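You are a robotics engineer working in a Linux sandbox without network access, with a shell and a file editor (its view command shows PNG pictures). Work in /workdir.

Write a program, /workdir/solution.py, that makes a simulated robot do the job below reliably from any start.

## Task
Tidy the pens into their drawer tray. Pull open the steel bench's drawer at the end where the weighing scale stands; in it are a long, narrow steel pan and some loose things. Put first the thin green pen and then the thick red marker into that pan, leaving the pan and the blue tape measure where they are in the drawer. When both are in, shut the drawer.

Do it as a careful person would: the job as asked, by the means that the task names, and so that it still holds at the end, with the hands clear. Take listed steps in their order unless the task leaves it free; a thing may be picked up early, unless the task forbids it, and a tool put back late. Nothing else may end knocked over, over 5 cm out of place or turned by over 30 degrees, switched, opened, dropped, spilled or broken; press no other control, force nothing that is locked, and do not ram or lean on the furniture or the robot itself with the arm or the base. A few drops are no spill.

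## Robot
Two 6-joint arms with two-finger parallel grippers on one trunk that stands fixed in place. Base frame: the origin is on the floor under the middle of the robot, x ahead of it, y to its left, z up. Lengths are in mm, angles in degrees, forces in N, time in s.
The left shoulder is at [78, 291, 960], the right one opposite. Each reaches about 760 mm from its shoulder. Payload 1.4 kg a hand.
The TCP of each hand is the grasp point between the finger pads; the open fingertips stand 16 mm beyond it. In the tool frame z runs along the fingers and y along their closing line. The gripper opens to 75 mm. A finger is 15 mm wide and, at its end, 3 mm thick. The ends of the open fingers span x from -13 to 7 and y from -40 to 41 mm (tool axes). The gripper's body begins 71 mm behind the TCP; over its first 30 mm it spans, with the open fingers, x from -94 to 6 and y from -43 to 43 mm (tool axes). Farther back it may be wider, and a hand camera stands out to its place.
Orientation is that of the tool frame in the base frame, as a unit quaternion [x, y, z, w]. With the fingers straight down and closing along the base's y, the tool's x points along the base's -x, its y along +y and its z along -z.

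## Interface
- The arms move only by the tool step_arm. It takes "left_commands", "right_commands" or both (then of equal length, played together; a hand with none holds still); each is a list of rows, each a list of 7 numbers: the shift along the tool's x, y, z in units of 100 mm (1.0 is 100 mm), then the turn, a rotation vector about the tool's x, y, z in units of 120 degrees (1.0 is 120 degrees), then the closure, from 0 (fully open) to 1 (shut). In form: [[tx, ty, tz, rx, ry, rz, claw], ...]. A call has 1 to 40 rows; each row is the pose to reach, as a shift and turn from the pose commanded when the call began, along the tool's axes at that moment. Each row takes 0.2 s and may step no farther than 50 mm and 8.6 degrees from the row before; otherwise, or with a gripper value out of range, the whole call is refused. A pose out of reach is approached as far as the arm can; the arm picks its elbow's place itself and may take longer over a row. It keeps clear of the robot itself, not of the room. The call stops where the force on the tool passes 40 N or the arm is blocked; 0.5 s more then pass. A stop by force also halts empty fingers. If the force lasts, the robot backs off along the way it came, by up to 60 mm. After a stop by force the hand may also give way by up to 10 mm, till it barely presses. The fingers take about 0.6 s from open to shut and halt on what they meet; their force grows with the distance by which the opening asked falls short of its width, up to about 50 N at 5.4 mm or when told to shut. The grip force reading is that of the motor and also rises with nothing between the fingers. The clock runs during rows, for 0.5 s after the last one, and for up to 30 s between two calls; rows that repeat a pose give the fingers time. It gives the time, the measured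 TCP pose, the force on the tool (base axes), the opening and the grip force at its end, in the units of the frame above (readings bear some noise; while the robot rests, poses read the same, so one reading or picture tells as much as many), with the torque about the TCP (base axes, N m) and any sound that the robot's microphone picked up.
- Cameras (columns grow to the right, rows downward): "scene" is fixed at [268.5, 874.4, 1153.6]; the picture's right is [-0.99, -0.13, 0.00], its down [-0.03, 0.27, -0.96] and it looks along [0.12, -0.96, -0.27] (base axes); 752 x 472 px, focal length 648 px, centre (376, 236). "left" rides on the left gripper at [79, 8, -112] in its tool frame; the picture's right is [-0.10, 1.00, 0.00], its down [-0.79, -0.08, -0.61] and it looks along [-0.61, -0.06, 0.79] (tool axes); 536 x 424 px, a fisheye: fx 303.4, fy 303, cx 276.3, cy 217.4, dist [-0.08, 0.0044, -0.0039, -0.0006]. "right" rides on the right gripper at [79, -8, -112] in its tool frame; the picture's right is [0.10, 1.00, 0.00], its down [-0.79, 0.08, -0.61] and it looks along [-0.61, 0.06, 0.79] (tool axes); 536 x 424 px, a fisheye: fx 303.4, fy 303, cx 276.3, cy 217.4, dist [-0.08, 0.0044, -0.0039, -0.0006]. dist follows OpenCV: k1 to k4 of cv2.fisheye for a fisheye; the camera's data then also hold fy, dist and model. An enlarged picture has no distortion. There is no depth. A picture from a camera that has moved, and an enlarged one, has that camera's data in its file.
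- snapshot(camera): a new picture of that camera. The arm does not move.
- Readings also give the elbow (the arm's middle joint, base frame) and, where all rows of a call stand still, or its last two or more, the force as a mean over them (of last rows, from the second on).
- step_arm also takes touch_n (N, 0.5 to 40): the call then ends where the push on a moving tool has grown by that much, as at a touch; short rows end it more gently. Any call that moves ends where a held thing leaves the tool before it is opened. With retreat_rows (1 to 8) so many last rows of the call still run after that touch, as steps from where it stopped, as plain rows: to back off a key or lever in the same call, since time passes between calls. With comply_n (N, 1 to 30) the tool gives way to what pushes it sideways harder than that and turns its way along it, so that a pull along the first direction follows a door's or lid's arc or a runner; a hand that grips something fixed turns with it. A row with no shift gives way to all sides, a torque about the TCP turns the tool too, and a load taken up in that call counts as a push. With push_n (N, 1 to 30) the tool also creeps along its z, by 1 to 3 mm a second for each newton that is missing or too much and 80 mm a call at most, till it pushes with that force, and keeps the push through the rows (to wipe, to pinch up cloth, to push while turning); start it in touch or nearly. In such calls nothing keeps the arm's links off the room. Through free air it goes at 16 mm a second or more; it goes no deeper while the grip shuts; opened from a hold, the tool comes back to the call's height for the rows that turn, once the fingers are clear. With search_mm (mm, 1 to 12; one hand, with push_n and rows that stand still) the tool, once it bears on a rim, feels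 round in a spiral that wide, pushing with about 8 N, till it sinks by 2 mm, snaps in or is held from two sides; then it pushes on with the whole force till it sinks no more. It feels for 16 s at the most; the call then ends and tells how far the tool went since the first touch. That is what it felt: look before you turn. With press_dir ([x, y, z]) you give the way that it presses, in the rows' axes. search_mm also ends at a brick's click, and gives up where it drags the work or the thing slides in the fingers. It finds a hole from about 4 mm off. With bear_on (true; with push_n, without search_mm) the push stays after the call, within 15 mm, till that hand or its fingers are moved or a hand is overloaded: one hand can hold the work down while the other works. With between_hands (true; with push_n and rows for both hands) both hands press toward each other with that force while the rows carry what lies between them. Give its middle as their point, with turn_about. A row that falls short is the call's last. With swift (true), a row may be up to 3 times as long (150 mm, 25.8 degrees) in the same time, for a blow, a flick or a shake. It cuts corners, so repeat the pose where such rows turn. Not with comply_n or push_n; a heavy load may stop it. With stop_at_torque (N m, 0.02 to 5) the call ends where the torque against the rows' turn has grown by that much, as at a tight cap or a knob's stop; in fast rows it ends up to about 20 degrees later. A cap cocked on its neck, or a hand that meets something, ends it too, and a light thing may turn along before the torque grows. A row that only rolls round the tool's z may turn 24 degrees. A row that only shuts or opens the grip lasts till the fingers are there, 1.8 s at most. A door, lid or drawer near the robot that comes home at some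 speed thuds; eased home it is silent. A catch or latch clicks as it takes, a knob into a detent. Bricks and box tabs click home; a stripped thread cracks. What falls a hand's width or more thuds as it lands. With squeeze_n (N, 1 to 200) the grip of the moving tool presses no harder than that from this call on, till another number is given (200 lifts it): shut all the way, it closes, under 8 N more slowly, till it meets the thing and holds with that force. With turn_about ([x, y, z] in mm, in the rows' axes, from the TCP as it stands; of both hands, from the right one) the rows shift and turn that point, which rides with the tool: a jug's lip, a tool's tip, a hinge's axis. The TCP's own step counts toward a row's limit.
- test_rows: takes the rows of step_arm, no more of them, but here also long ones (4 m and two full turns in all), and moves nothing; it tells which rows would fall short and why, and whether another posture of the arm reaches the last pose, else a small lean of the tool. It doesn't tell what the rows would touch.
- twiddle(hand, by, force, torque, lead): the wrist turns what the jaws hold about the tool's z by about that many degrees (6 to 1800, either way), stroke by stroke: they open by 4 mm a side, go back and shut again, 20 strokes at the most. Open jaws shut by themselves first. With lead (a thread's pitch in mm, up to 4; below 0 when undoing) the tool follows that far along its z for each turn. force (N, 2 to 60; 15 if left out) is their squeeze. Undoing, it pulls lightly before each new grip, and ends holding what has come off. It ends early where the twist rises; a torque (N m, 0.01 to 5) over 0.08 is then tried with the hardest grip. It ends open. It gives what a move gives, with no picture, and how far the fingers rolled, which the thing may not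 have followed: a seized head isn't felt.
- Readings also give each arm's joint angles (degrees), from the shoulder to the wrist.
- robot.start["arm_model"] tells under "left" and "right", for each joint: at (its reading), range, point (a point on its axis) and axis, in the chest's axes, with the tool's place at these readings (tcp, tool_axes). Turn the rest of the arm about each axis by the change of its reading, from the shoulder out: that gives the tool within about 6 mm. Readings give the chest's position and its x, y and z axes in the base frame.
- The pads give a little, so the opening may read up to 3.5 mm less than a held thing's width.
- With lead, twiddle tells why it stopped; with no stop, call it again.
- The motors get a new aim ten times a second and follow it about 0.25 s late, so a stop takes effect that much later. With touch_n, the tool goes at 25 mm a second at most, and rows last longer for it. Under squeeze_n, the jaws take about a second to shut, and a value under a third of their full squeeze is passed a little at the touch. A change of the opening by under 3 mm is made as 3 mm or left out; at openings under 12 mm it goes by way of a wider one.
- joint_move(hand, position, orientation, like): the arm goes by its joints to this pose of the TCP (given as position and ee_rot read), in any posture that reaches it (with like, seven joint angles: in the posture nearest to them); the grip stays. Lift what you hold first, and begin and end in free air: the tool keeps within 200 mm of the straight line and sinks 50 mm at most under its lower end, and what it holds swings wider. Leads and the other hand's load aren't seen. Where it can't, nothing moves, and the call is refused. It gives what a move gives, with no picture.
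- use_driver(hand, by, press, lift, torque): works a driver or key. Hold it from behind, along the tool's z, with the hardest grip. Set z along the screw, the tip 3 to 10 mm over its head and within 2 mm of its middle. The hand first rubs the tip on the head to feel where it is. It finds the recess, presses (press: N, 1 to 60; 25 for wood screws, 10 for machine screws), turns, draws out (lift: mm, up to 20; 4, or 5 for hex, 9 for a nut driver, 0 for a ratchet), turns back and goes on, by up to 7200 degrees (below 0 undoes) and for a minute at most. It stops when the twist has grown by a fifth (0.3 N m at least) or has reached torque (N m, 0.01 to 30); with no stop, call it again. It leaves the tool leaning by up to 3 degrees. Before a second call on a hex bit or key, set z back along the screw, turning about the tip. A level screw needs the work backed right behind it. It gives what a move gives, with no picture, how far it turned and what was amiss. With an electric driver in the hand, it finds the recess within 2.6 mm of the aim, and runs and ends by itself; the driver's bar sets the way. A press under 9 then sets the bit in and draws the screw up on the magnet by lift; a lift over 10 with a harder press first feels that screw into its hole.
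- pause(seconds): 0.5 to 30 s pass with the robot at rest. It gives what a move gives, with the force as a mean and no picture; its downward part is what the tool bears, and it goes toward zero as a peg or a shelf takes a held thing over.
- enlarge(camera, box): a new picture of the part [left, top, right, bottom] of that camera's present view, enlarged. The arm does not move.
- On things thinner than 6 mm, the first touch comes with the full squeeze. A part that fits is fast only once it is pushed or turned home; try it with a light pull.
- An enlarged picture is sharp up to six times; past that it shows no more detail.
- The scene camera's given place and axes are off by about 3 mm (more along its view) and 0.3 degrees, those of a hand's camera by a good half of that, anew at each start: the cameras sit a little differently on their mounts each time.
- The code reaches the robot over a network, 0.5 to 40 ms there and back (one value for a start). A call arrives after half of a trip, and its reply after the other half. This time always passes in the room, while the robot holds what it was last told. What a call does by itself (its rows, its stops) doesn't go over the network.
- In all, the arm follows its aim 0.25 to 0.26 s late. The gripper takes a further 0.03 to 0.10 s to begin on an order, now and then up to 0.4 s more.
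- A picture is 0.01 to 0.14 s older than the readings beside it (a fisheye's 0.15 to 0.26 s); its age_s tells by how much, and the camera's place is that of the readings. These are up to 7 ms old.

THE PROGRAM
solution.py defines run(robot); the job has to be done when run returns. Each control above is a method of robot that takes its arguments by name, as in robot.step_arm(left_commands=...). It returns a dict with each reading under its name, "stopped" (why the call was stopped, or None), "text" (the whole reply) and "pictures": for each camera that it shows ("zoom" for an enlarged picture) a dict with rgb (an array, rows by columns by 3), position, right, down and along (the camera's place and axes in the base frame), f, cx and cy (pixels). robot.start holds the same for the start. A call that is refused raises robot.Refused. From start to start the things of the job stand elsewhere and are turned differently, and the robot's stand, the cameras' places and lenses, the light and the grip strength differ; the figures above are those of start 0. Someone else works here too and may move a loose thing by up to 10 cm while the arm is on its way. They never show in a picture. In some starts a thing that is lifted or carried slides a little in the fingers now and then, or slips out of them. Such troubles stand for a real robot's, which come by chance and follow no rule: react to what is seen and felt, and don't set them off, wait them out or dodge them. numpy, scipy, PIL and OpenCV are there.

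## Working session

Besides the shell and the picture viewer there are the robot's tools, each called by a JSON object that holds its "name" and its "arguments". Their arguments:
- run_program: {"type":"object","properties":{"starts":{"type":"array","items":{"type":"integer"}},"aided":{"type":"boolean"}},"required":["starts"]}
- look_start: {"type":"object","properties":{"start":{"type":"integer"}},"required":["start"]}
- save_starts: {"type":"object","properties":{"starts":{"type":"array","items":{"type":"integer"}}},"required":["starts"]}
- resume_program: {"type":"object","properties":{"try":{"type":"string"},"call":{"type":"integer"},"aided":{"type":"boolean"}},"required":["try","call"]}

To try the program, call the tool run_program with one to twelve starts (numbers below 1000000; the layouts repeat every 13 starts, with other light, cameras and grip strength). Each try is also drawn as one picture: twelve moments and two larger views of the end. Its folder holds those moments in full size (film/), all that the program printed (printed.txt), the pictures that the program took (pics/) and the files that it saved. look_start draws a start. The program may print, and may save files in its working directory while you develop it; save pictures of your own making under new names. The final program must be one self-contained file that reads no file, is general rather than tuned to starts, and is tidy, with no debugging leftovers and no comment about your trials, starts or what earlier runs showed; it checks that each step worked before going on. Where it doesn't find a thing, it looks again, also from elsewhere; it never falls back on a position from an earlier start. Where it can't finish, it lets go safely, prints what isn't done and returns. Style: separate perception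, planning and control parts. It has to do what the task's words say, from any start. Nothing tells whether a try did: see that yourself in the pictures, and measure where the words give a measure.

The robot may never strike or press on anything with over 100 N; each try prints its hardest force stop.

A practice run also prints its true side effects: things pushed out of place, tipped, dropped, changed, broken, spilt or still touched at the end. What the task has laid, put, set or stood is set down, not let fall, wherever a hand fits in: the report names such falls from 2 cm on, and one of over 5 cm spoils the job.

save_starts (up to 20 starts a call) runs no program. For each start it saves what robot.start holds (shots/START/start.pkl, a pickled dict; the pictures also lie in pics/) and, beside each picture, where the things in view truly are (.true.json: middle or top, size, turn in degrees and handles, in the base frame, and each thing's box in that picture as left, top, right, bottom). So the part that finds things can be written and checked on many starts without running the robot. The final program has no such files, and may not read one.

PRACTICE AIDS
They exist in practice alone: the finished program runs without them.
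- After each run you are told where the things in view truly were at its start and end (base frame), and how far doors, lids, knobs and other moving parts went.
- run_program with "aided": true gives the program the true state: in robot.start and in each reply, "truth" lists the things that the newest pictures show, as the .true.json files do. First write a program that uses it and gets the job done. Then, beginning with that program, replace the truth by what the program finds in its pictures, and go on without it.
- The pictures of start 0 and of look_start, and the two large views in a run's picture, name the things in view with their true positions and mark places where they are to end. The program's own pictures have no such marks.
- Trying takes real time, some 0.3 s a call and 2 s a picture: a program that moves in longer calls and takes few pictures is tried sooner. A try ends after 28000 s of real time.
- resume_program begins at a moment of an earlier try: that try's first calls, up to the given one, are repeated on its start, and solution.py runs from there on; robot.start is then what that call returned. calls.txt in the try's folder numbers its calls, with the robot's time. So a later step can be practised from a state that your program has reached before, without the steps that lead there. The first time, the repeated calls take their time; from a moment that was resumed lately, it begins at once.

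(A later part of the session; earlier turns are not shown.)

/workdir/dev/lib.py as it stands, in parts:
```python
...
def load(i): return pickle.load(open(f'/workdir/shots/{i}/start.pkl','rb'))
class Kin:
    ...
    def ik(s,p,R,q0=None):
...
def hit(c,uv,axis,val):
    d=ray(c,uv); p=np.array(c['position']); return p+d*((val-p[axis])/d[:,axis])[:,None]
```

View /workdir/dev/m.png

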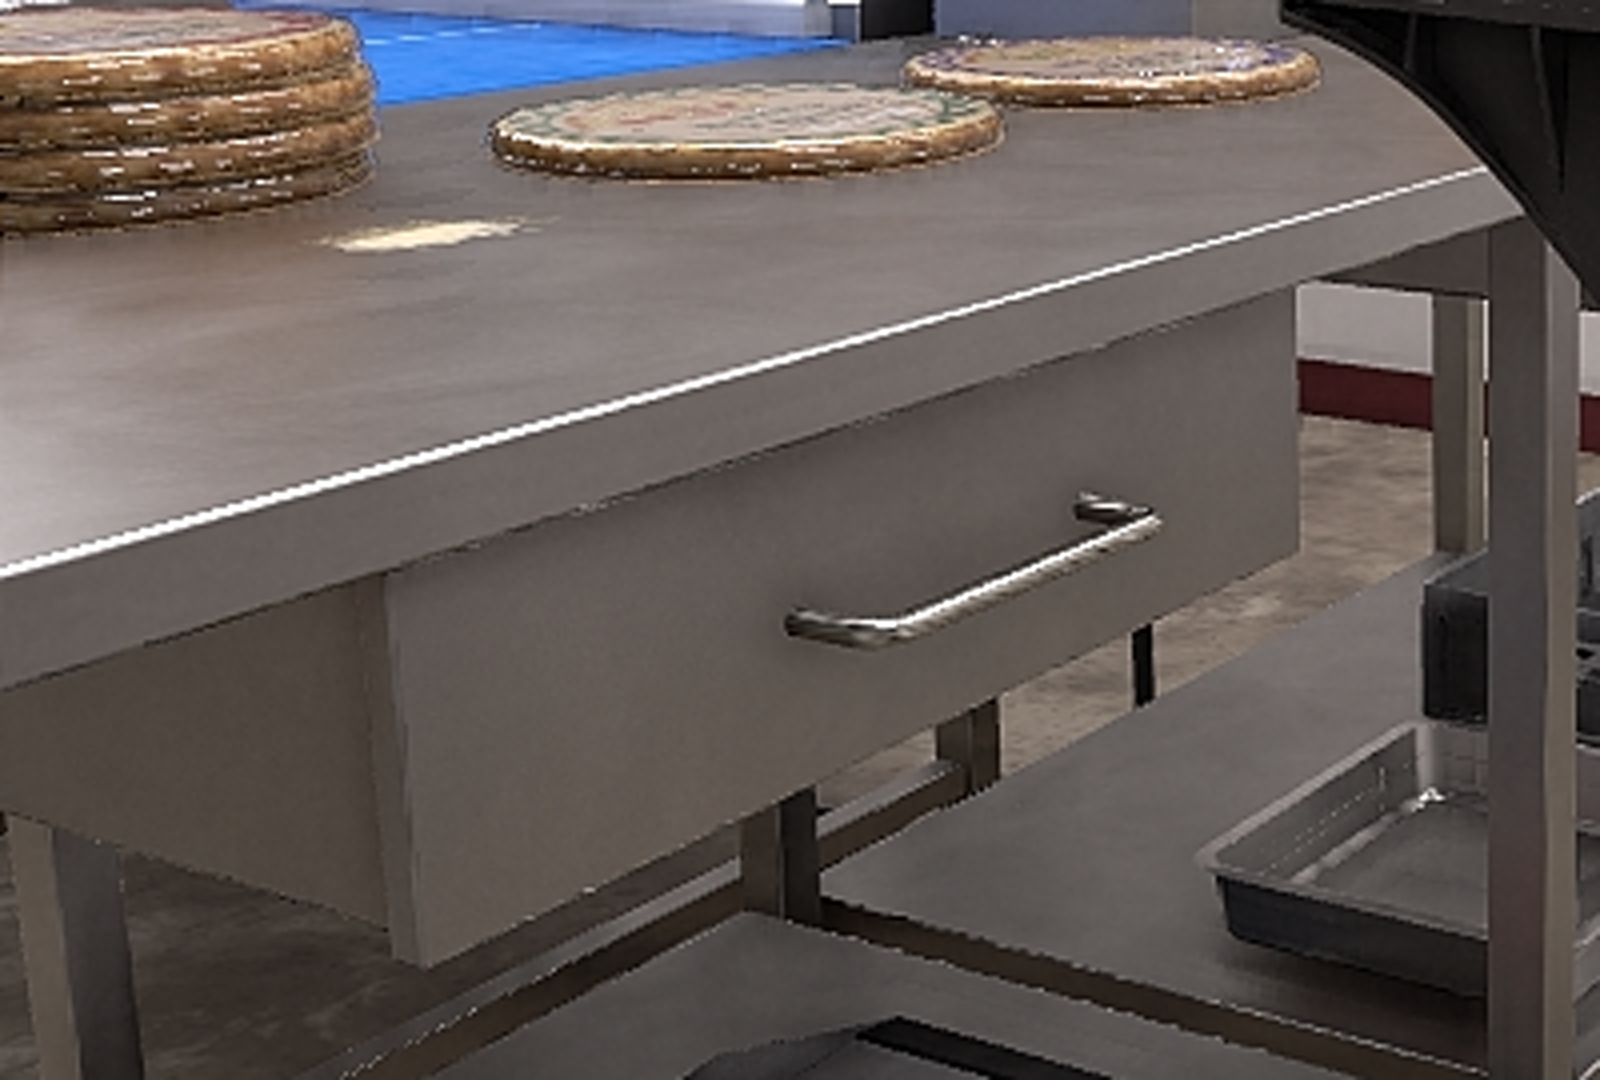

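```bash
cd /workdir; cat > dev/t2.py <<'EOF'
import sys; sys.path.insert(0,'dev')
from lib import *
s=load(4); c=s['pictures']['scene']
f=lambda u,v:((u+.5)/4-.5,(v+.5)/4-.5+150)
print('handle',hit(c,[f(885,632),f(1150,520),f(795,622),f(1085,507)],2,790)-[676,-50,0])
for x in (706,711,716):
  print(x,hit(c,[f(425,967),f(1298,550),f(1297,285),f(400,573)],0,x)-[676,-50,0])
print(hit(c,[f(5,570),f(1480,172)],2,900)-[676,-50,0])
print(hit(c,[f(5,688),f(1480,230)],2,860)-[676,-50,0])
s=load(12); im=s['pictures']['scene']['rgb']
cv2.imwrite('dev/m.png',cv2.resize(im[130:470,420:752,::-1],None,fx=4,fy=4,interpolation=cv2.INTER_CUBIC))
EOF
python3 dev/t2.py
```

```text
handle [[ -1.77  86.94 790.  ]
 [ -1.67 -82.41 790.  ]
 [ 36.54  94.32 790.  ]
 [ 35.62 -85.23 790.  ]]
706 [[  30.    276.78  727.06]
 [  30.   -247.66  726.86]
 [  30.   -251.09  861.48]
 [  30.    271.71  860.31]]
711 [[  35.    272.97  724.25]
 [  35.   -255.31  724.05]
 [  35.   -258.76  859.65]
 [  35.    267.86  858.47]]
716 [[  40.    269.15  721.44]
 [  40.   -262.96  721.23]
 [  40.   -266.44  857.82]
 [  40.    264.01  856.64]]
[[  17.24  403.51  900.  ]
 [   5.29 -391.96  900.  ]]
[[  39.13  394.96  860.  ]
 [  29.43 -435.42  860.  ]]
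```

View /workdir/dev/m.png

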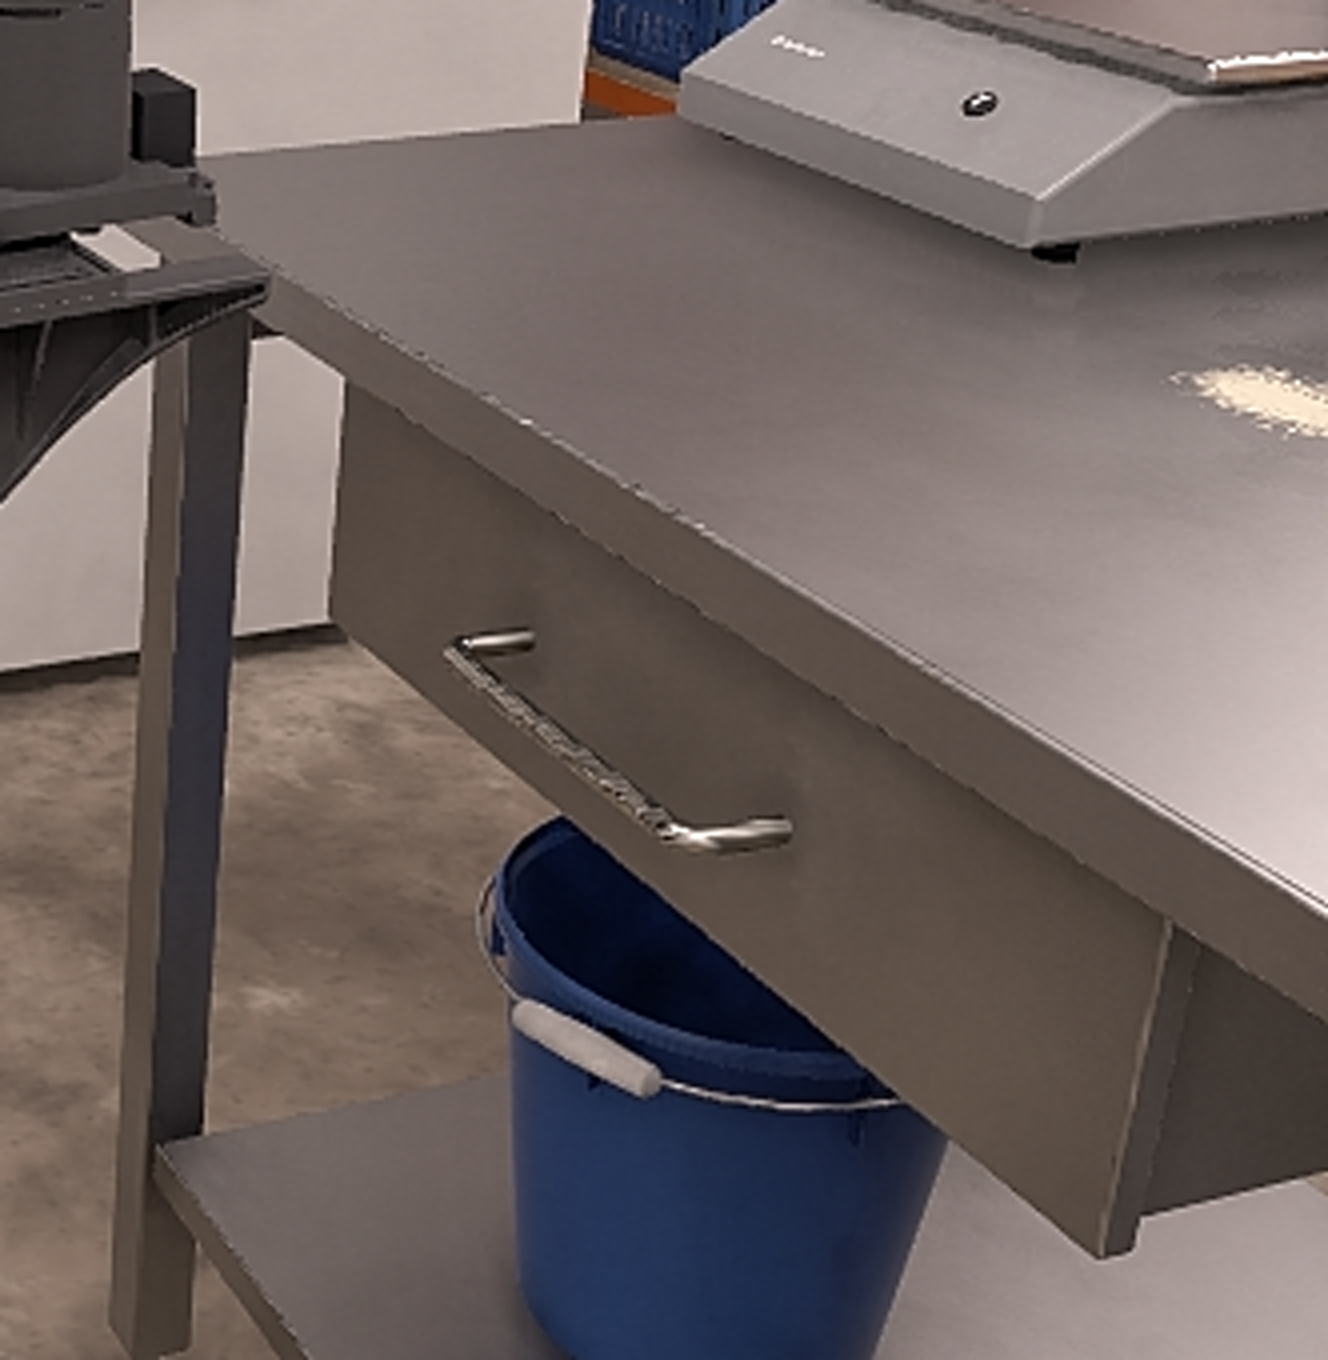

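```bash
cd /workdir; cat > dev/t3.py <<'EOF'
import sys; sys.path.insert(0,'dev')
from lib import *
s=load(4); k=Kin(s,'right')
def frame(z,y):
    z=np.array(z,float); z/=np.linalg.norm(z); y=np.array(y,float); y-=z*(y@z); y/=np.linalg.norm(y); return np.array([np.cross(y,z),y,z]).T
for sgn in (1,-1):
 for th in (30,45,60):
  for yaw in (0,20,35):
    t=np.radians(th); y=sgn*np.array([np.sin(t),0,np.cos(t)])
    z=np.array([np.cos(t),0,-np.sin(t)])*np.cos(np.radians(yaw))+np.array([0,1,0])*np.sin(np.radians(yaw))
    R=frame(z,y)
    for hy in (-30,-130):
      q=k.at.copy(); q[6]=-sgn*60; out=[]
      best=None
      for r0 in (-90,0,90):
        q=k.at.copy(); q[6]=r0; qq,e=k.ik(np.array([550,hy,790]),R,q)
        if best is None or e<best[1]: best=(qq,e)
      q=best[0]
      for x in (690,650,550,450,350,300,246):
        q,e=k.ik(np.array([x,hy,790]),R,q); out.append(round(e))
        if x==650: q1=q
      print(sgn,th,yaw,hy,'camside',R[:,0].round(1),out,q1.round(0),q.round(0))
EOF
python3 dev/t3.py
```

```text
1 30 0 -30 camside [-0.  1.  0.] [0, 0, 0, 0, 19, 37, 60] [ 27.  62.   0.  85. -24. 113. 104.] [ 69.  44.   0. 164. -79. 141. 118.]
1 30 0 -130 camside [-0.  1.  0.] [0, 0, 0, 0, 0, 9, 45] [ 16.  56.   0.  98. -33. 104.  98.] [ 57.  46.   0. 175. -88. 135. 118.]
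1 30 20 -30 camside [-0.3  0.9  0.2] [0, 0, 0, 0, 0, 0, 23] [ 20.  64.   0.  86. -32.  88. 100.] [ 64.  44.   0. 168. -88. 123. 118.]
1 30 20 -130 camside [-0.3  0.9  0.2] [0, 0, 0, 0, 14, 28, 53] [  9.  60.   0.  94. -36.  78.  94.] [ 53.  44.   0. 175. -88. 119. 118.]
1 30 35 -30 camside [-0.5  0.8  0.3] [0, 0, 0, 0, 6, 20, 29] [ 16.  69.   0.  79. -32.  69.  98.] [ 59.  42.   0. 169. -88. 108. 118.]
1 30 35 -130 camside [-0.5  0.8  0.3] [0, 0, 0, 0, 15, 32, 55] [  4.  66.   0.  86. -33.  59.  93.] [ 11.  43.   0. 175. -88.  59.  88.]
1 45 0 -30 camside [-0.  1.  0.] [0, 0, 0, 6, 34, 51, 73] [ 26.  62.   0.  71.   5. 108. 109.] [ 57.  20.   0. 162. -41. 119. 118.]
1 45 0 -130 camside [-0.  1.  0.] [0, 0, 0, 0, 0, 15, 40] [ 15.  55.   0.  86.  -5. 100. 101.] [ 45.   7.   0. 175. -37. 115. 118.]
1 45 20 -30 camside [-0.2  0.9  0.2] [0, 0, 0, 0, 2, 18, 37] [ 19.  63.   0.  75.  -6.  84. 104.] [ 53.  29.   0. 168. -65. 104. 118.]
1 45 20 -130 camside [-0.2  0.9  0.2] [0, 0, 0, 0, 0, 0, 37] [ 8. 58.  0. 84. -9. 76. 96.] [ 41.  15.   0. 175. -50. 100. 118.]
1 45 35 -30 camside [-0.4  0.8  0.4] [0, 0, 0, 0, 0, 0, 16] [ 15.  68.   0.  70.  -9.  66. 102.] [ 48.  44.   0. 170. -88.  91. 118.]
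1 45 35 -130 camside [-0.4  0.8  0.4] [0, 0, 0, 0, 0, 0, 29] [ 4. 65.  0. 77. -8. 58. 94.] [ 14.  47.   0. 175. -88.  62.  98.]
1 60 0 -30 camside [-0.  1.  0.] [15, 0, 0, 12, 38, 54, 74] [ 24.  72.   0.  41.  39. 102. 111.] [ 49.  11.   0. 152.  -9. 103. 118.]
1 60 0 -130 camside [-0.  1.  0.] [0, 0, 0, 0, 0, 14, 33] [ 14.  61.   0.  64.  26.  97. 102.] [ 38.  -3.   0. 169. -12. 103. 118.]
1 60 20 -30 camside [-0.2  0.9  0.3] [5, 0, 0, 0, 11, 26, 44] [ 18.  69.   0.  53.  23.  80. 106.] [ 44.  16.   0. 161. -32.  89. 118.]
1 60 20 -130 camside [-0.2  0.9  0.3] [0, 0, 0, 0, 0, 0, 7] [ 8. 63.  0. 65. 20. 74. 97.] [ 32.   5.   0. 175. -34.  87. 117.]
1 60 35 -30 camside [-0.3  0.8  0.5] [7, 0, 0, 0, 0, 11, 27] [ 15.  73.   0.  52.  18.  63. 104.] [ 39.  27.   0. 165. -55.  76. 118.]
1 60 35 -130 camside [-0.3  0.8  0.5] [0, 0, 0, 0, 0, 0, 9] [ 4. 69.  0. 59. 19. 57. 94.] [ 15.  26.   0. 175. -57.  63. 103.]
-1 30 0 -30 camside [ 0. -1.  0.] [0, 0, 0, 0, 0, 0, 0] [ 35.  71.   0.  64. -10. 120. -71.] [ 82.  38.   0. 128.   1. 149. -15.]
-1 30 0 -130 camside [ 0. -1.  0.] [0, 0, 0, 0, 0, 0, 0] [ 26.  61.   0.  87. -25. 112. -77.] [ 79.  29.   0. 154. -21. 148. -21.]
-1 30 20 -30 camside [ 0.3 -0.9 -0.2] [0, 0, 0, 0, 0, 0, 0] [ 30.  63.   0.  82. -27.  96. -75.] [ 82.  34.   0. 151. -50. 139. -41.]
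-1 30 20 -130 camside [ 0.3 -0.9 -0.2] [0, 0, 0, 0, 0, 0, 0] [ 19.  57.   0.  97. -36.  87. -80.] [ 76.  40.   0. 174. -82. 135. -46.]
-1 30 35 -30 camside [ 0.5 -0.8 -0.3] [0, 0, 0, 0, 0, 0, 0] [ 25.  62.   0.  87. -35.  77. -77.] [ 78.  42.   0. 162. -84. 125. -54.]
-1 30 35 -130 camside [ 0.5 -0.8 -0.3] [0, 0, 0, 0, 15, 25, 34] [ 14.  57.   0.  99. -39.  67. -83.] [ 72.  39.   0. 175. -88. 124. -52.]
-1 45 0 -30 camside [ 0. -1. -0.] [12, 0, 0, 0, 0, 0, 0] [ 34.  75.   0.  43.  22. 113. -65.] [ 78.  32.   0. 126.  10. 134. -17.]
-1 45 0 -130 camside [ 0. -1. -0.] [0, 0, 0, 0, 0, 0, 0] [ 24.  61.   0.  73.   4. 107. -72.] [ 72.  19.   0. 152.  -8. 132. -24.]
-1 45 20 -30 camside [ 0.2 -0.9 -0.2] [0, 0, 0, 0, 0, 0, 0] [ 28.  63.   0.  69.  -0.  91. -70.] [ 76.  23.   0. 149. -28. 124. -34.]
-1 45 20 -130 camside [ 0.2 -0.9 -0.2] [0, 0, 0, 0, 0, 0, 0] [ 18.  55.   0.  85.  -8.  83. -77.] [ 67.  14.   0. 172. -46. 119. -42.]
-1 45 35 -30 camside [ 0.4 -0.8 -0.4] [0, 0, 0, 0, 0, 0, 0] [ 24.  61.   0.  76. -10.  73. -73.] [ 71.  25.   0. 161. -57. 111. -44.]
-1 45 35 -130 camside [ 0.4 -0.8 -0.4] [0, 0, 0, 0, 0, 0, 24] [ 13.  55.   0.  88. -13.  65. -80.] [ 59.  17.   0. 175. -61. 103. -50.]
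-1 60 0 -30 camside [ 0. -1. -0.] [41, 19, 0, 0, 0, 0, 0] [ 32.  86.   0.  14.  50. 105. -64.] [ 72.  29.   0. 122.  19. 118. -21.]
-1 60 0 -130 camside [ 0. -1. -0.] [11, 0, 0, 0, 0, 0, 0] [ 23.  70.   0.  45.  37. 101. -70.] [ 64.  13.   0. 147.   5. 117. -29.]
-1 60 20 -30 camside [ 0.2 -0.9 -0.3] [16, 0, 0, 0, 0, 0, 0] [ 27.  73.   0.  39.  33.  85. -67.] [ 68.  17.   0. 144. -12. 108. -32.]
-1 60 20 -130 camside [ 0.2 -0.9 -0.3] [0, 0, 0, 0, 0, 0, 0] [ 17.  61.   0.  64.  21.  79. -75.] [ 57.   2.   0. 165. -20. 102. -42.]
-1 60 35 -30 camside [ 0.3 -0.8 -0.5] [4, 0, 0, 0, 0, 0, 0] [ 22.  67.   0.  54.  18.  68. -69.] [ 63.  15.   0. 156. -36.  96. -39.]
-1 60 35 -130 camside [ 0.3 -0.8 -0.5] [0, 0, 0, 0, 0, 0, 1] [ 12.  60.   0.  69.  15.  62. -78.] [ 46.   1.   0. 175. -41.  84. -51.]
```

```bash
cd /workdir; cat > dev/base0.py <<'EOF'
import numpy as np, cv2, pickle
from scipy.spatial.transform import Rotation as Rot
np.set_printoptions(precision=1, suppress=True, linewidth=200)
LOG=[]
def frame(z,y):
    z=np.array(z,float); z/=np.linalg.norm(z); y=np.array(y,float); y-=z*(y@z); y/=np.linalg.norm(y); return np.array([np.cross(y,z),y,z]).T
class Rig:
    def __init__(s,robot):
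        s.r=robot; s.last=robot.start; s.claw={'left':0.,'right':0.}; LOG.append(('start',robot.start))
    def call(s,name,tag='',**kw):
        out=getattr(s.r,name)(**kw); LOG.append((name+':'+tag,out))
        if 'left_position' in out: s.last=out
        return out
    def pose(s,h): return np.array(s.last[h+'_position']), Rot.from_quat(s.last[h+'_ee_rot']).as_matrix()
    def move(s,h,p,R=None,claw=None,step=30,turn=7,hold=0,tag='',**kw):
        p0,R0=s.pose(h); R=R0 if R is None else R
        if claw is not None: s.claw[h]=claw
        d=R0.T@(np.array(p)-p0); rv=np.degrees(Rot.from_matrix(R0.T@R).as_rotvec())
        n=int(max(1,np.ceil(np.linalg.norm(d)/step),np.ceil(np.linalg.norm(rv)/turn))); n=min(n,40-hold)
        rows=[[*map(float,d*min(i,n)/n/100),*map(float,rv*min(i,n)/n/120),float(s.claw[h])] for i in range(1,n+1+hold)]
        o=s.call('step_arm',tag,**{h+'_commands':rows},**kw)
        p1,R1=s.pose(h)
        print(tag,h,'t',o['t'],'aim',np.array(p),'err',p1-p,'rot',np.degrees(Rot.from_matrix(R1@R.T).as_rotvec()),'F',o[h+'_wrist_force'],'gap',o[h+'_finger_gap'],o[h+'_grasp_force'],'stop',o['stopped'],'pics',list(o.get('pictures',{})))
        return o
    def grip(s,h,claw,n=1,**kw):
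        s.claw[h]=claw
        o=s.call('step_arm','grip',**{h+'_commands':[[0,0,0,0,0,0,float(claw)]]*n},**kw)
        print('grip',h,'t',o['t'],s.pose(h)[0],'gap',o[h+'_finger_gap'],o[h+'_grasp_force'],'F',o[h+'_wrist_force'],o['stopped']); return o
def dump(): pickle.dump(LOG,open('log.pkl','wb'))
EOF
cat > dev/e1.py <<'EOF'
def run(robot):
    try: go(robot)
    finally: dump()
def go(robot):
    g=Rig(robot)
    print(robot.start['truth'], [m for m in dir(robot) if m[0]!='_'])
    H=np.array([t for t in robot.start['truth'] if t['name']=='tool drawer'][0]['handles'][0])
    t=np.radians(40); R=frame([np.cos(t),0,-np.sin(t)],[-np.sin(t),0,-np.cos(t)])
    G=H+[0,-30,0]
    g.move('left',[300,300,1080],tag='aside')
    o=g.move('right',G-R[:,2]*150,R,tag='view'); print(o['text'])
    g.move('right',G-R[:,2]*150,R,tag='view')
    print(g.call('snapshot',camera='right')['text'])
    g.call('snapshot',camera='scene')
    g.move('right',G-R[:,2]*60,R,claw=0.3,tag='pre')
    g.call('snapshot',camera='right')
    g.move('right',G,R,step=10,tag='at')
    g.call('snapshot',camera='right')
    g.call('snapshot',camera='scene')
    print(g.call('enlarge',camera='right',box=[200,120,350,260])['text'])
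    g.grip('right',1)
    g.call('snapshot',camera='right')
    for i in range(4):
        o=g.move('right',g.pose('right')[0]+[-90,0,0],step=12,comply_n=10,tag='pull'); print(o['text'])
    g.grip('right',0.3)
    g.move('right',g.pose('right')[0]-R[:,2]*50,tag='off')
    g.move('right',[250,-300,1050],frame([0,0,-1],[0,1,0]),claw=0,tag='away')
    g.call('snapshot',camera='scene')
    for p in ([400,H[1]+100,1050],[450,H[1],1000],[400,H[1],950]):
        g.move('left',p,frame([0,0,-1],[0,1,0]),tag='look')
        o=g.call('snapshot',camera='left'); print(o.get('truth'))
EOF
cat dev/base0.py dev/e1.py > solution.py
```

```text
(no output)
```

{"name": "run_program", "arguments": {"starts": [4], "aided": true}}

```text
start 4: the program ran to its end; ended at 27 s after 27 calls; force stops 0; side effects: none; picture: runs/003_start4/film.png
truly, at the start (base frame, mm): tool drawer middle [866.0, -50.0, 771.0], slid to 0.0 (shut 0.0, open 380.0)
truly, at the end (base frame, mm): tool drawer middle [528.0, -50.0, 771.0], slid to 337.8 (shut 0.0, open 380.0); pen middle [588.0, 144.0, 740.0], turned -160.0 degrees; small steel pan middle [502.0, -157.0, 767.0], turned -90.0 degrees; marker pen middle [449.0, 83.0, 744.0], turned 97.0 degrees
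truly, parts that move: tool drawer slides from 0 (shut) to 380 (open) mm: 0 at the start, 0 to 337.8 on the way, 337.8 at the end; bucket handle turns from 93 (shut) to -93 (open) degrees: 93 at the start, 93 to 93 on the way, 93 at the end
39.4]
right_elbow: [135.0, -161.9, 1186.1]
right joints allow a turn about the tool's z of: [60.0, -30.0]
chest position: [0.3, -0.2, 960.0]
chest axes: [[1.0, 0.0, -0.0004], [0.0, 1.0, 0.0], [0.0004, 0.0, 1.0]]
grip right t 19.7 [333.9 -73.9 788.3] gap 51.8 0.1 F [0.7, -1.7, 0.1] None
off right t 20.6 aim [295.6 -73.9 820.4] err [-14.    3.6   3.4] rot [-0.5  0.3  0.6] F [2.5, 2.4, -2.9] gap 51.8 0.1 stop None pics []
away right t 24.1 aim [ 250 -300 1050] err [ -3.6  10.3 -11. ] rot [-2.3 -2.8  4.4] F [-3.8, 1.1, -4.4] gap 74.9 0.0 stop None pics []
look left t 24.8 aim [ 400.   50. 1050.] err [-92.6 154.2 -17.3] rot [-0.3 -0.3 -0.2] F [-2.9, 2.5, -2.6] gap 74.9 0.0 stop None pics []
[{'name': 'tool drawer', 'centre': [528.0, -50.0, 771.0], 'handles': [[338.0, -50.0, 790.0]], 'moves': 'slides', 'axis': [-1.0, 0.0, 0.0], 'now': 337.8, 'shut_open': [0.0, 380.0]}, {'name': 'pen', 'centre': [588.0, 144.0, 740.0], 'size': [142.0, 12.0, 10.0], 'yaw': -160.0, 'tilt': 0, 'foot_top_z': [735.0, 745.0]}, {'name': 'small steel pan', 'centre': [502.0, -157.0, 767.0], 'size': [265.0, 162.0, 65.0], 'yaw': -90.0, 'tilt': 0, 'foot_top_z': [735.0, 800.0]}]
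look left t 25.8 aim [ 450.  -50. 1000.] err [-119.6  212.8   26.6] rot [-0.6 -0.5 -0.3] F [-6.7, 5.2, -4.5] gap 74.9 0.1 stop None pics []
[{'name': 'tool drawer', 'centre': [528.0, -50.0, 771.0], 'handles': [[338.0, -50.0, 790.0]], 'moves': 'slides', 'axis': [-1.0, 0.0, 0.0], 'now': 337.8, 'shut_open': [0.0, 380.0]}, {'name': 'pen', 'centre': [588.0, 144.0, 740.0], 'size': [142.0, 12.0, 10.0], 'yaw': -160.0, 'tilt': 0, 'foot_top_z': [735.0, 745.0]}, {'name': 'small steel pan', 'centre': [502.0, -157.0, 767.0], 'size': [265.0, 162.0, 65.0], 'yaw': -90.0, 'tilt': 0, 'foot_top_z': [735.0, 800.0]}]
look left t 27.1 aim [400. -50. 950.] err [-38.8 114.9  41.2] rot [-0.8 -0.5 -0.3] F [-5.6, 4.0, -3.3] gap 74.9 0.0 stop None pics []
[{'name': 'tool drawer', 'centre': [528.0, -50.0, 771.0], 'handles': [[338.0, -50.0, 790.0]], 'moves': 'slides', 'axis': [-1.0, 0.0, 0.0], 'now': 337.8, 'shut_open': [0.0, 380.0]}, {'name': 'pen', 'centre': [588.0, 144.0, 740.0], 'size': [142.0, 12.0, 10.0], 'yaw': -160.0, 'tilt': 0, 'foot_top_z': [735.0, 745.0]}, {'name': 'small steel pan', 'centre': [502.0, -157.0, 767.0], 'size': [265.0, 162.0, 65.0], 'yaw': -90.0, 'tilt': 0, 'foot_top_z': [735.0, 800.0]}, {'name': 'marker pen', 'centre': [449.0, 83.0, 744.0], 'size': [135.0, 20.0, 18.0], 'yaw': 97.0, 'tilt': 0, 'foot_top_z': [735.0, 753.0]}]
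```

```bash
cd /workdir; ls -R runs/003_start4; cat runs/003_start4/printed.txt | cut -c1-330 | head -150; cat runs/003_start4/calls.txt | cut -c1-200
```

```text
runs/003_start4:
calls.txt
film
film.png
log.pkl
pics
printed.txt
solution.py

runs/003_start4/film:
00_0s.png
01_6s.png
02_6s.png
03_6s.png
04_9s.png
05_9s.png
06_14s.png
07_14s.png
08_20s.png
09_24s.png
10_24s.png
11_27s.png

runs/003_start4/pics:
000_left.json
000_left.png
000_right.json
000_right.png
000_scene.json
000_scene.png
005_right.json
005_right.png
006_scene.json
006_scene.png
008_right.json
008_right.png
010_right.json
010_right.png
011_scene.json
011_scene.png
012_zoom.json
012_zoom.png
014_right.json
014_right.png
024_scene.json
024_scene.png
026_left.json
026_left.png
028_left.json
028_left.png
030_left.json
030_left.png
[{'name': 'tool drawer', 'centre': [866.0, -50.0, 771.0], 'handles': [[676.0, -50.0, 790.0]], 'moves': 'slides', 'axis': [-1.0, 0.0, 0.0], 'now': 0.0, 'shut_open': [0.0, 380.0]}] ['Refused', 'start']
aside left t 1.3 aim [ 300  300 1080] err [  4.5 -89.8 -51.6] rot [0.5 0.7 0.2] F [0.8, -1.2, -2.1] gap 74.9 0.1 stop None pics []
view right t 4.9 aim [561.1 -80.  886.4] err [0.1 1.9 7.8] rot [ 0.2 -0.8 -0.2] F [-4.6, -1.9, 2.3] gap 74.9 0.0 stop None pics []
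t: 4.9
left_position: [304.6, 210.2, 1028.4]
left_ee_rot: [0.001, 1.0, 0.001, -0.007]
left_wrist_force: [-0.3, -1.4, -1.7]
left_ft_torque: [-0.03, -0.01, 0.06]
left_finger_gap: 74.9
left_grasp_force: 0.1
left_joint angles: [17.2, 8.2, 0.0, 84.9, 87.7, 89.8, 17.1]
left_elbow: [115.1, 282.9, 1221.0]
right_position: [561.2, -78.1, 894.2]
right_ee_rot: [-0.637, 0.64, -0.303, 0.304]
right_wrist_force: [-4.6, -1.9, 2.3]
right_ft_torque: [-0.02, 0.06, -0.11]
right_finger_gap: 74.9
right_grasp_force: 0.0
right_joint angles: [35.5, 37.8, 0.0, 93.6, 3.7, 116.8, -65.5]
right_elbow: [208.0, -194.0, 1168.9]
right joints allow a turn about the tool's z of: [190.0, -50.0]
chest position: [-0.0, -0.2, 960.0]
chest axes: [[1.0, 0.0, 0.0], [0.0, 1.0, 0.0], [0.0, 0.0, 1.0]]
view right t 5.6 aim [561.1 -80.  886.4] err [-0.1  0.2 -0.6] rot [0.2 0.2 0.2] F [-3.9, -2.3, 2.0] gap 74.9 0.1 stop None pics []
taken
pre right t 6.7 aim [630.  -80.  828.6] err [-2.6  0.1 -1.7] rot [ 0.2  0.2 -0. ] F [-5.9, -2.0, 2.2] gap 52.8 0.1 stop None pics []
at right t 8.7 aim [676. -80. 790.] err [1.3 0.3 0.1] rot [-0.1 -0.3 -0. ] F [-8.0, -4.4, 2.0] gap 52.8 0.0 stop None pics []
3.32 times; it has an f, cx and cy of its own
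grip right t 9.8 [678.4 -79.4 791.2] gap 11.9 58.8 F [-4.6, -2.5, 1.5] None
pull right t 12.0 aim [588.4 -79.4 791.2] err [25.2  4.9  0.5] rot [ 2.8 -3.7  3.2] F [19.2, 4.4, -2.5] gap 11.9 58.7 stop None pics []
t: 12.0
left_position: [304.6, 210.2, 1028.4]
left_ee_rot: [0.001, 1.0, 0.001, -0.007]
left_wrist_force: [0.6, -0.1, -1.4]
left_ft_torque: [0.04, -0.07, 0.04]
left_finger_gap: 74.9
left_grasp_force: 0.0
left_joint angles: [17.2, 8.2, 0.0, 84.9, 87.7, 89.8, 17.1]
left_elbow: [115.1, 282.9, 1221.0]
right_position: [613.6, -74.5, 791.7]
right_ee_rot: [0.64, -0.619, 0.298, -0.343]
right_wrist_force: [19.2, 4.4, -2.5]
right_ft_torque: [-0.39, 0.23, 0.09]
right_finger_gap: 11.9
right_grasp_force: 58.7
right_joint angles: [31.7, 57.2, 0.0, 87.4, -15.6, 111.3, -70.5]
right_elbow: [266.1, -173.0, 1102.9]
right joints allow a turn about the tool's z of: [190.0, -50.0]
chest position: [0.4, -0.1, 960.0]
chest axes: [[1.0, 0.0, -0.0005], [0.0, 1.0, -0.0001], [0.0005, 0.0001, 1.0]]
pull right t 14.1 aim [523.6 -74.5 791.7] err [-0.8  1.4 -1.1] rot [-0.4  2.2 -0.8] F [19.3, 1.0, -3.9] gap 11.9 58.7 stop None pics []
t: 14.1
left_position: [304.6, 210.2, 1028.4]
left_ee_rot: [0.001, 1.0, 0.001, -0.007]
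left_wrist_force: [0.2, -1.3, -1.1]
left_ft_torque: [0.02, -0.05, 0.06]
left_finger_gap: 74.9
left_grasp_force: 0.0
left_joint angles: [17.2, 8.2, 0.0, 84.9, 87.7, 89.8, 17.1]
left_elbow: [115.1, 282.9, 1221.0]
right_position: [522.8, -73.1, 790.6]
right_ee_rot: [0.643, -0.629, 0.29, -0.327]
right_wrist_force: [19.3, 1.0, -3.9]
right_ft_torque: [-0.07, 0.29, 0.52]
right_finger_gap: 11.9
right_grasp_force: 58.7
right_joint angles: [38.4, 46.1, 0.0, 109.0, -21.6, 116.3, -64.4]
right_elbow: [225.1, -169.8, 1142.9]
right joints allow a turn about the tool's z of: [180.0, -50.0]
chest position: [0.4, -0.2, 960.0]
chest axes: [[1.0, 0.0, -0.0005], [0.0, 1.0, 0.0], [0.0005, 0.0, 1.0]]
pull right t 16.2 aim [432.8 -73.1 790.6] err [-4.1  0.6 -0.5] rot [-1.2  1.5 -1.4] F [16.8, 0.6, -5.1] gap 11.9 59.6 stop None pics []
t: 16.2
left_position: [304.6, 210.2, 1028.4]
left_ee_rot: [0.001, 1.0, 0.001, -0.007]
left_wrist_force: [0.3, 0.3, -1.5]
left_ft_torque: [0.03, -0.06, 0.05]
left_finger_gap: 74.9
left_grasp_force: 0.1
left_joint angles: [17.2, 8.2, 0.0, 84.9, 87.7, 89.8, 17.1]
left_elbow: [115.1, 282.9, 1221.0]
right_position: [428.7, -72.5, 790.1]
right_ee_rot: [0.642, -0.638, 0.292, -0.308]
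right_wrist_force: [16.8, 0.6, -5.1]
right_ft_torque: [-0.11, 0.17, 0.44]
right_finger_gap: 11.9
right_grasp_force: 59.6
right_joint angles: [48.1, 37.5, 0.0, 124.8, -22.1, 123.7, -54.8]
right_elbow: [181.0, -165.1, 1169.1]
right joints allow a turn about the tool's z of: [180.0, -60.0]
chest position: [0.4, -0.2, 960.0]
chest axes: [[1.0, 0.0, -0.0005], [0.0, 1.0, 0.0], [0.0005, 0.0, 1.0]]
pull right t 18.3 aim [338.7 -72.5 790.1] err [-5.2 -0.3 -0.9] rot [-0.9  0.9 -1.1] F [16.4, 1.3, -4.3] gap 11.9 58.8 stop None pics []
t: 18.3
left_position: [304.6, 210.2, 1028.4]
left_ee_rot: [0.001, 1.0, 0.001, -0.007]
left_wrist_force: [0.7, -0.2, -1.6]
left_ft_torque: [0.02, -0.03, 0.05]
left_finger_gap: 74.9
left_grasp_force: 0.1
left_joint angles: [17.2, 8.2, 0.0, 84.9, 87.7, 89.8, 17.1]
left_elbow: [115.1, 282.9, 1221.0]
right_position: [333.5, -72.8, 789.2]
right_ee_rot: [-0.641, 0.645, -0.295, 0.295]
right_wrist_force: [16.4, 1.3, -4.3]
right_ft_torque: [0.05, 0.36, 0.41]
right_finger_gap: 11.9
right_grasp_force: 58.8
right_joint angles: [61.5, 31.2, 0.0, 135.0, -15.0, 131.9, -39.4]
right_elbow: [135.0, -161.9, 1186.1]
right joints allow a turn about the tool's z of: [60.0, -30.0]
chest position: [0.3, -0.2, 960.0]
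chest axes: [[1.0, 0.0, -0.0004], [0.0, 1.0, 0.0], [0.0004, 0.0, 1.0]]
grip right t 19.7 [333.9 -73.9 788.3] gap 51.8 0.1 F [0.7, -1.7, 0.1] None
off right t 20.6 aim [295.6 -73.9 820.4] err [-14.    3.6   3.4] rot [-0.5  0.3  0.6] F [2.5, 2.4, -2.9] gap 51.8 0.1 stop None pics []
away right t 24.1 aim [ 250 -300 1050] err [ -3.6  10.3 -11. ] rot [-2.3 -2.8  4.4] F [-3.8, 1.1, -4.4] gap 74.9 0.0 stop None pics []
look left t 24.8 aim [ 400.   50. 1050.] err [-92.6 154.2 -17.3] rot [-0.3 -0.3 -0.2] F [-2.9, 2.5, -2.6] gap 74.9 0.0 stop None pics []
[{'name': 'tool drawer', 'centre': [528.0, -50.0, 771.0], 'handles': [[338.0, -50.0, 790.0]], 'moves': 'slides', 'axis': [-1.0, 0.0, 0.0], 'now': 337.8, 'shut_open': [0.0, 380.0]}, {'name': 'pen', 'centre': [588.0, 144.0, 740.0], 'size': [142.0, 12.0, 10.0], 'yaw': -160.0, 'tilt': 0, 'foot_top_z': [735.0, 745.0]}, {'name': 'smal
look left t 25.8 aim [ 450.  -50. 1000.] err [-119.6  212.8   26.6] rot [-0.6 -0.5 -0.3] F [-6.7, 5.2, -4.5] gap 74.9 0.1 stop None pics []
[{'name': 'tool drawer', 'centre': [528.0, -50.0, 771.0], 'handles': [[338.0, -50.0, 790.0]], 'moves': 'slides', 'axis': [-1.0, 0.0, 0.0], 'now': 337.8, 'shut_open': [0.0, 380.0]}, {'name': 'pen', 'centre': [588.0, 144.0, 740.0], 'size': [142.0, 12.0, 10.0], 'yaw': -160.0, 'tilt': 0, 'foot_top_z': [735.0, 745.0]}, {'name': 'smal
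look left t 27.1 aim [400. -50. 950.] err [-38.8 114.9  41.2] rot [-0.8 -0.5 -0.3] F [-5.6, 4.0, -3.3] gap 74.9 0.0 stop None pics []
[{'name': 'tool drawer', 'centre': [528.0, -50.0, 771.0], 'handles': [[338.0, -50.0, 790.0]], 'moves': 'slides', 'axis': [-1.0, 0.0, 0.0], 'now': 337.8, 'shut_open': [0.0, 380.0]}, {'name': 'pen', 'centre': [588.0, 144.0, 740.0], 'size': [142.0, 12.0, 10.0], 'yaw': -160.0, 'tilt': 0, 'foot_top_z': [735.0, 745.0]}, {'name': 'smal
1 1.3 s step_arm
2 4.9 s step_arm
3 5.6 s step_arm
4 5.6 s snapshot
5 5.6 s snapshot
6 6.7 s step_arm
7 6.8 s snapshot
8 8.7 s step_arm
9 8.7 s snapshot
10 8.7 s snapshot
11 8.7 s enlarge
12 9.8 s step_arm
13 9.8 s snapshot
14 12.0 s step_arm
15 14.1 s step_arm
16 16.2 s step_arm
17 18.3 s step_arm
18 19.7 s step_arm
19 20.6 s step_arm
20 24.1 s step_arm
21 24.1 s snapshot
22 24.8 s step_arm
23 24.8 s snapshot
24 25.8 s step_arm
25 25.8 s snapshot
26 27.1 s step_arm
27 27.1 s snapshot
```

View /workdir/runs/003_start4/film.png

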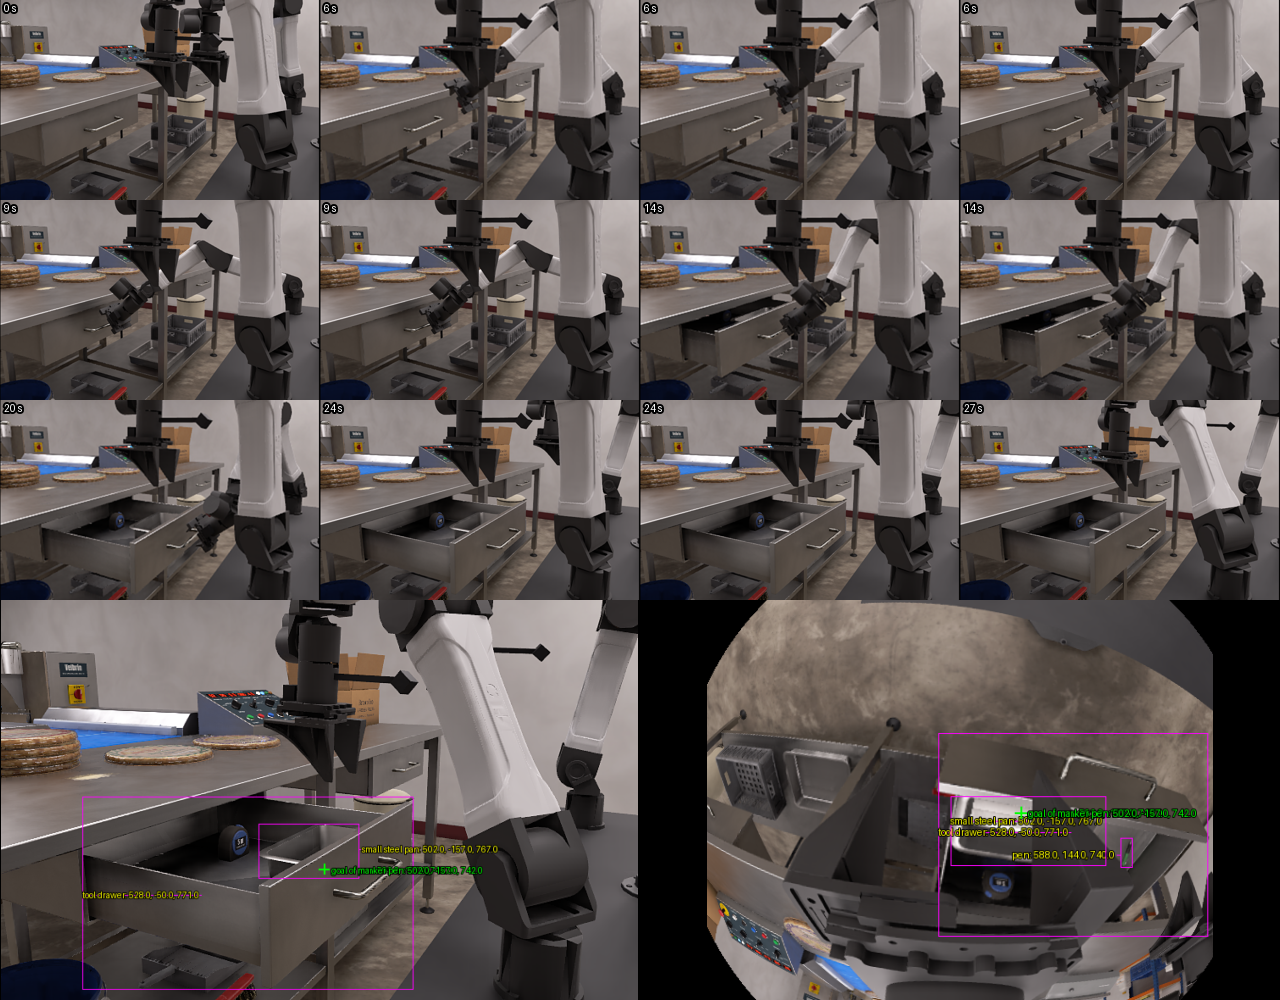

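```bash
cd /workdir; cat > dev/mont.py <<'EOF'
import sys,cv2,numpy as np,glob,os
def mont(files,cols=3,size=None,out='/workdir/dev/m.png',labels=None):
    ims=[cv2.imread(f) if isinstance(f,str) else f for f in files]
    w=size or max(m.shape[1] for m in ims)
    ims=[cv2.resize(m,(w,int(m.shape[0]*w/m.shape[1])),interpolation=cv2.INTER_AREA if w<m.shape[1] else cv2.INTER_CUBIC) for m in ims]
    h=max(m.shape[0] for m in ims)
    res=[]
    for i,(f,m) in enumerate(zip(files,ims)):
        c=np.zeros((h,w,3),np.uint8); c[:m.shape[0]]=m
        lab=labels[i] if labels else ('/'.join(f.split('/')[-3::2]) if isinstance(f,str) else str(i))
        cv2.putText(c,lab,(5,16),0,0.5,(0,255,255),1); res.append(c)
    while len(res)%cols: res.append(np.zeros_like(res[0]))
    cv2.imwrite(out,np.vstack([np.hstack(res[i:i+cols]) for i in range(0,len(res),cols)]))
if __name__=='__main__':
    mont(sys.argv[3:],int(sys.argv[1]),int(sys.argv[2]))
EOF
cd runs/003_start4/pics; python3 /workdir/dev/mont.py 3 640 005_right.png 008_right.png 010_right.png 012_zoom.png 014_right.png 011_scene.png 026_left.png 028_left.png 030_left.png; cat 012_zoom.json
```

```text
{"position": [595.1, -158.1, 868.5], "right": [-0.6356, -0.0954, -0.7662], "down": [-0.5177, 0.7888, 0.3312], "along": [0.5729, 0.6072, -0.5507], "f": 1008.5, "cx": 272.9, "cy": 368.7, "age_s": 0.191}
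```

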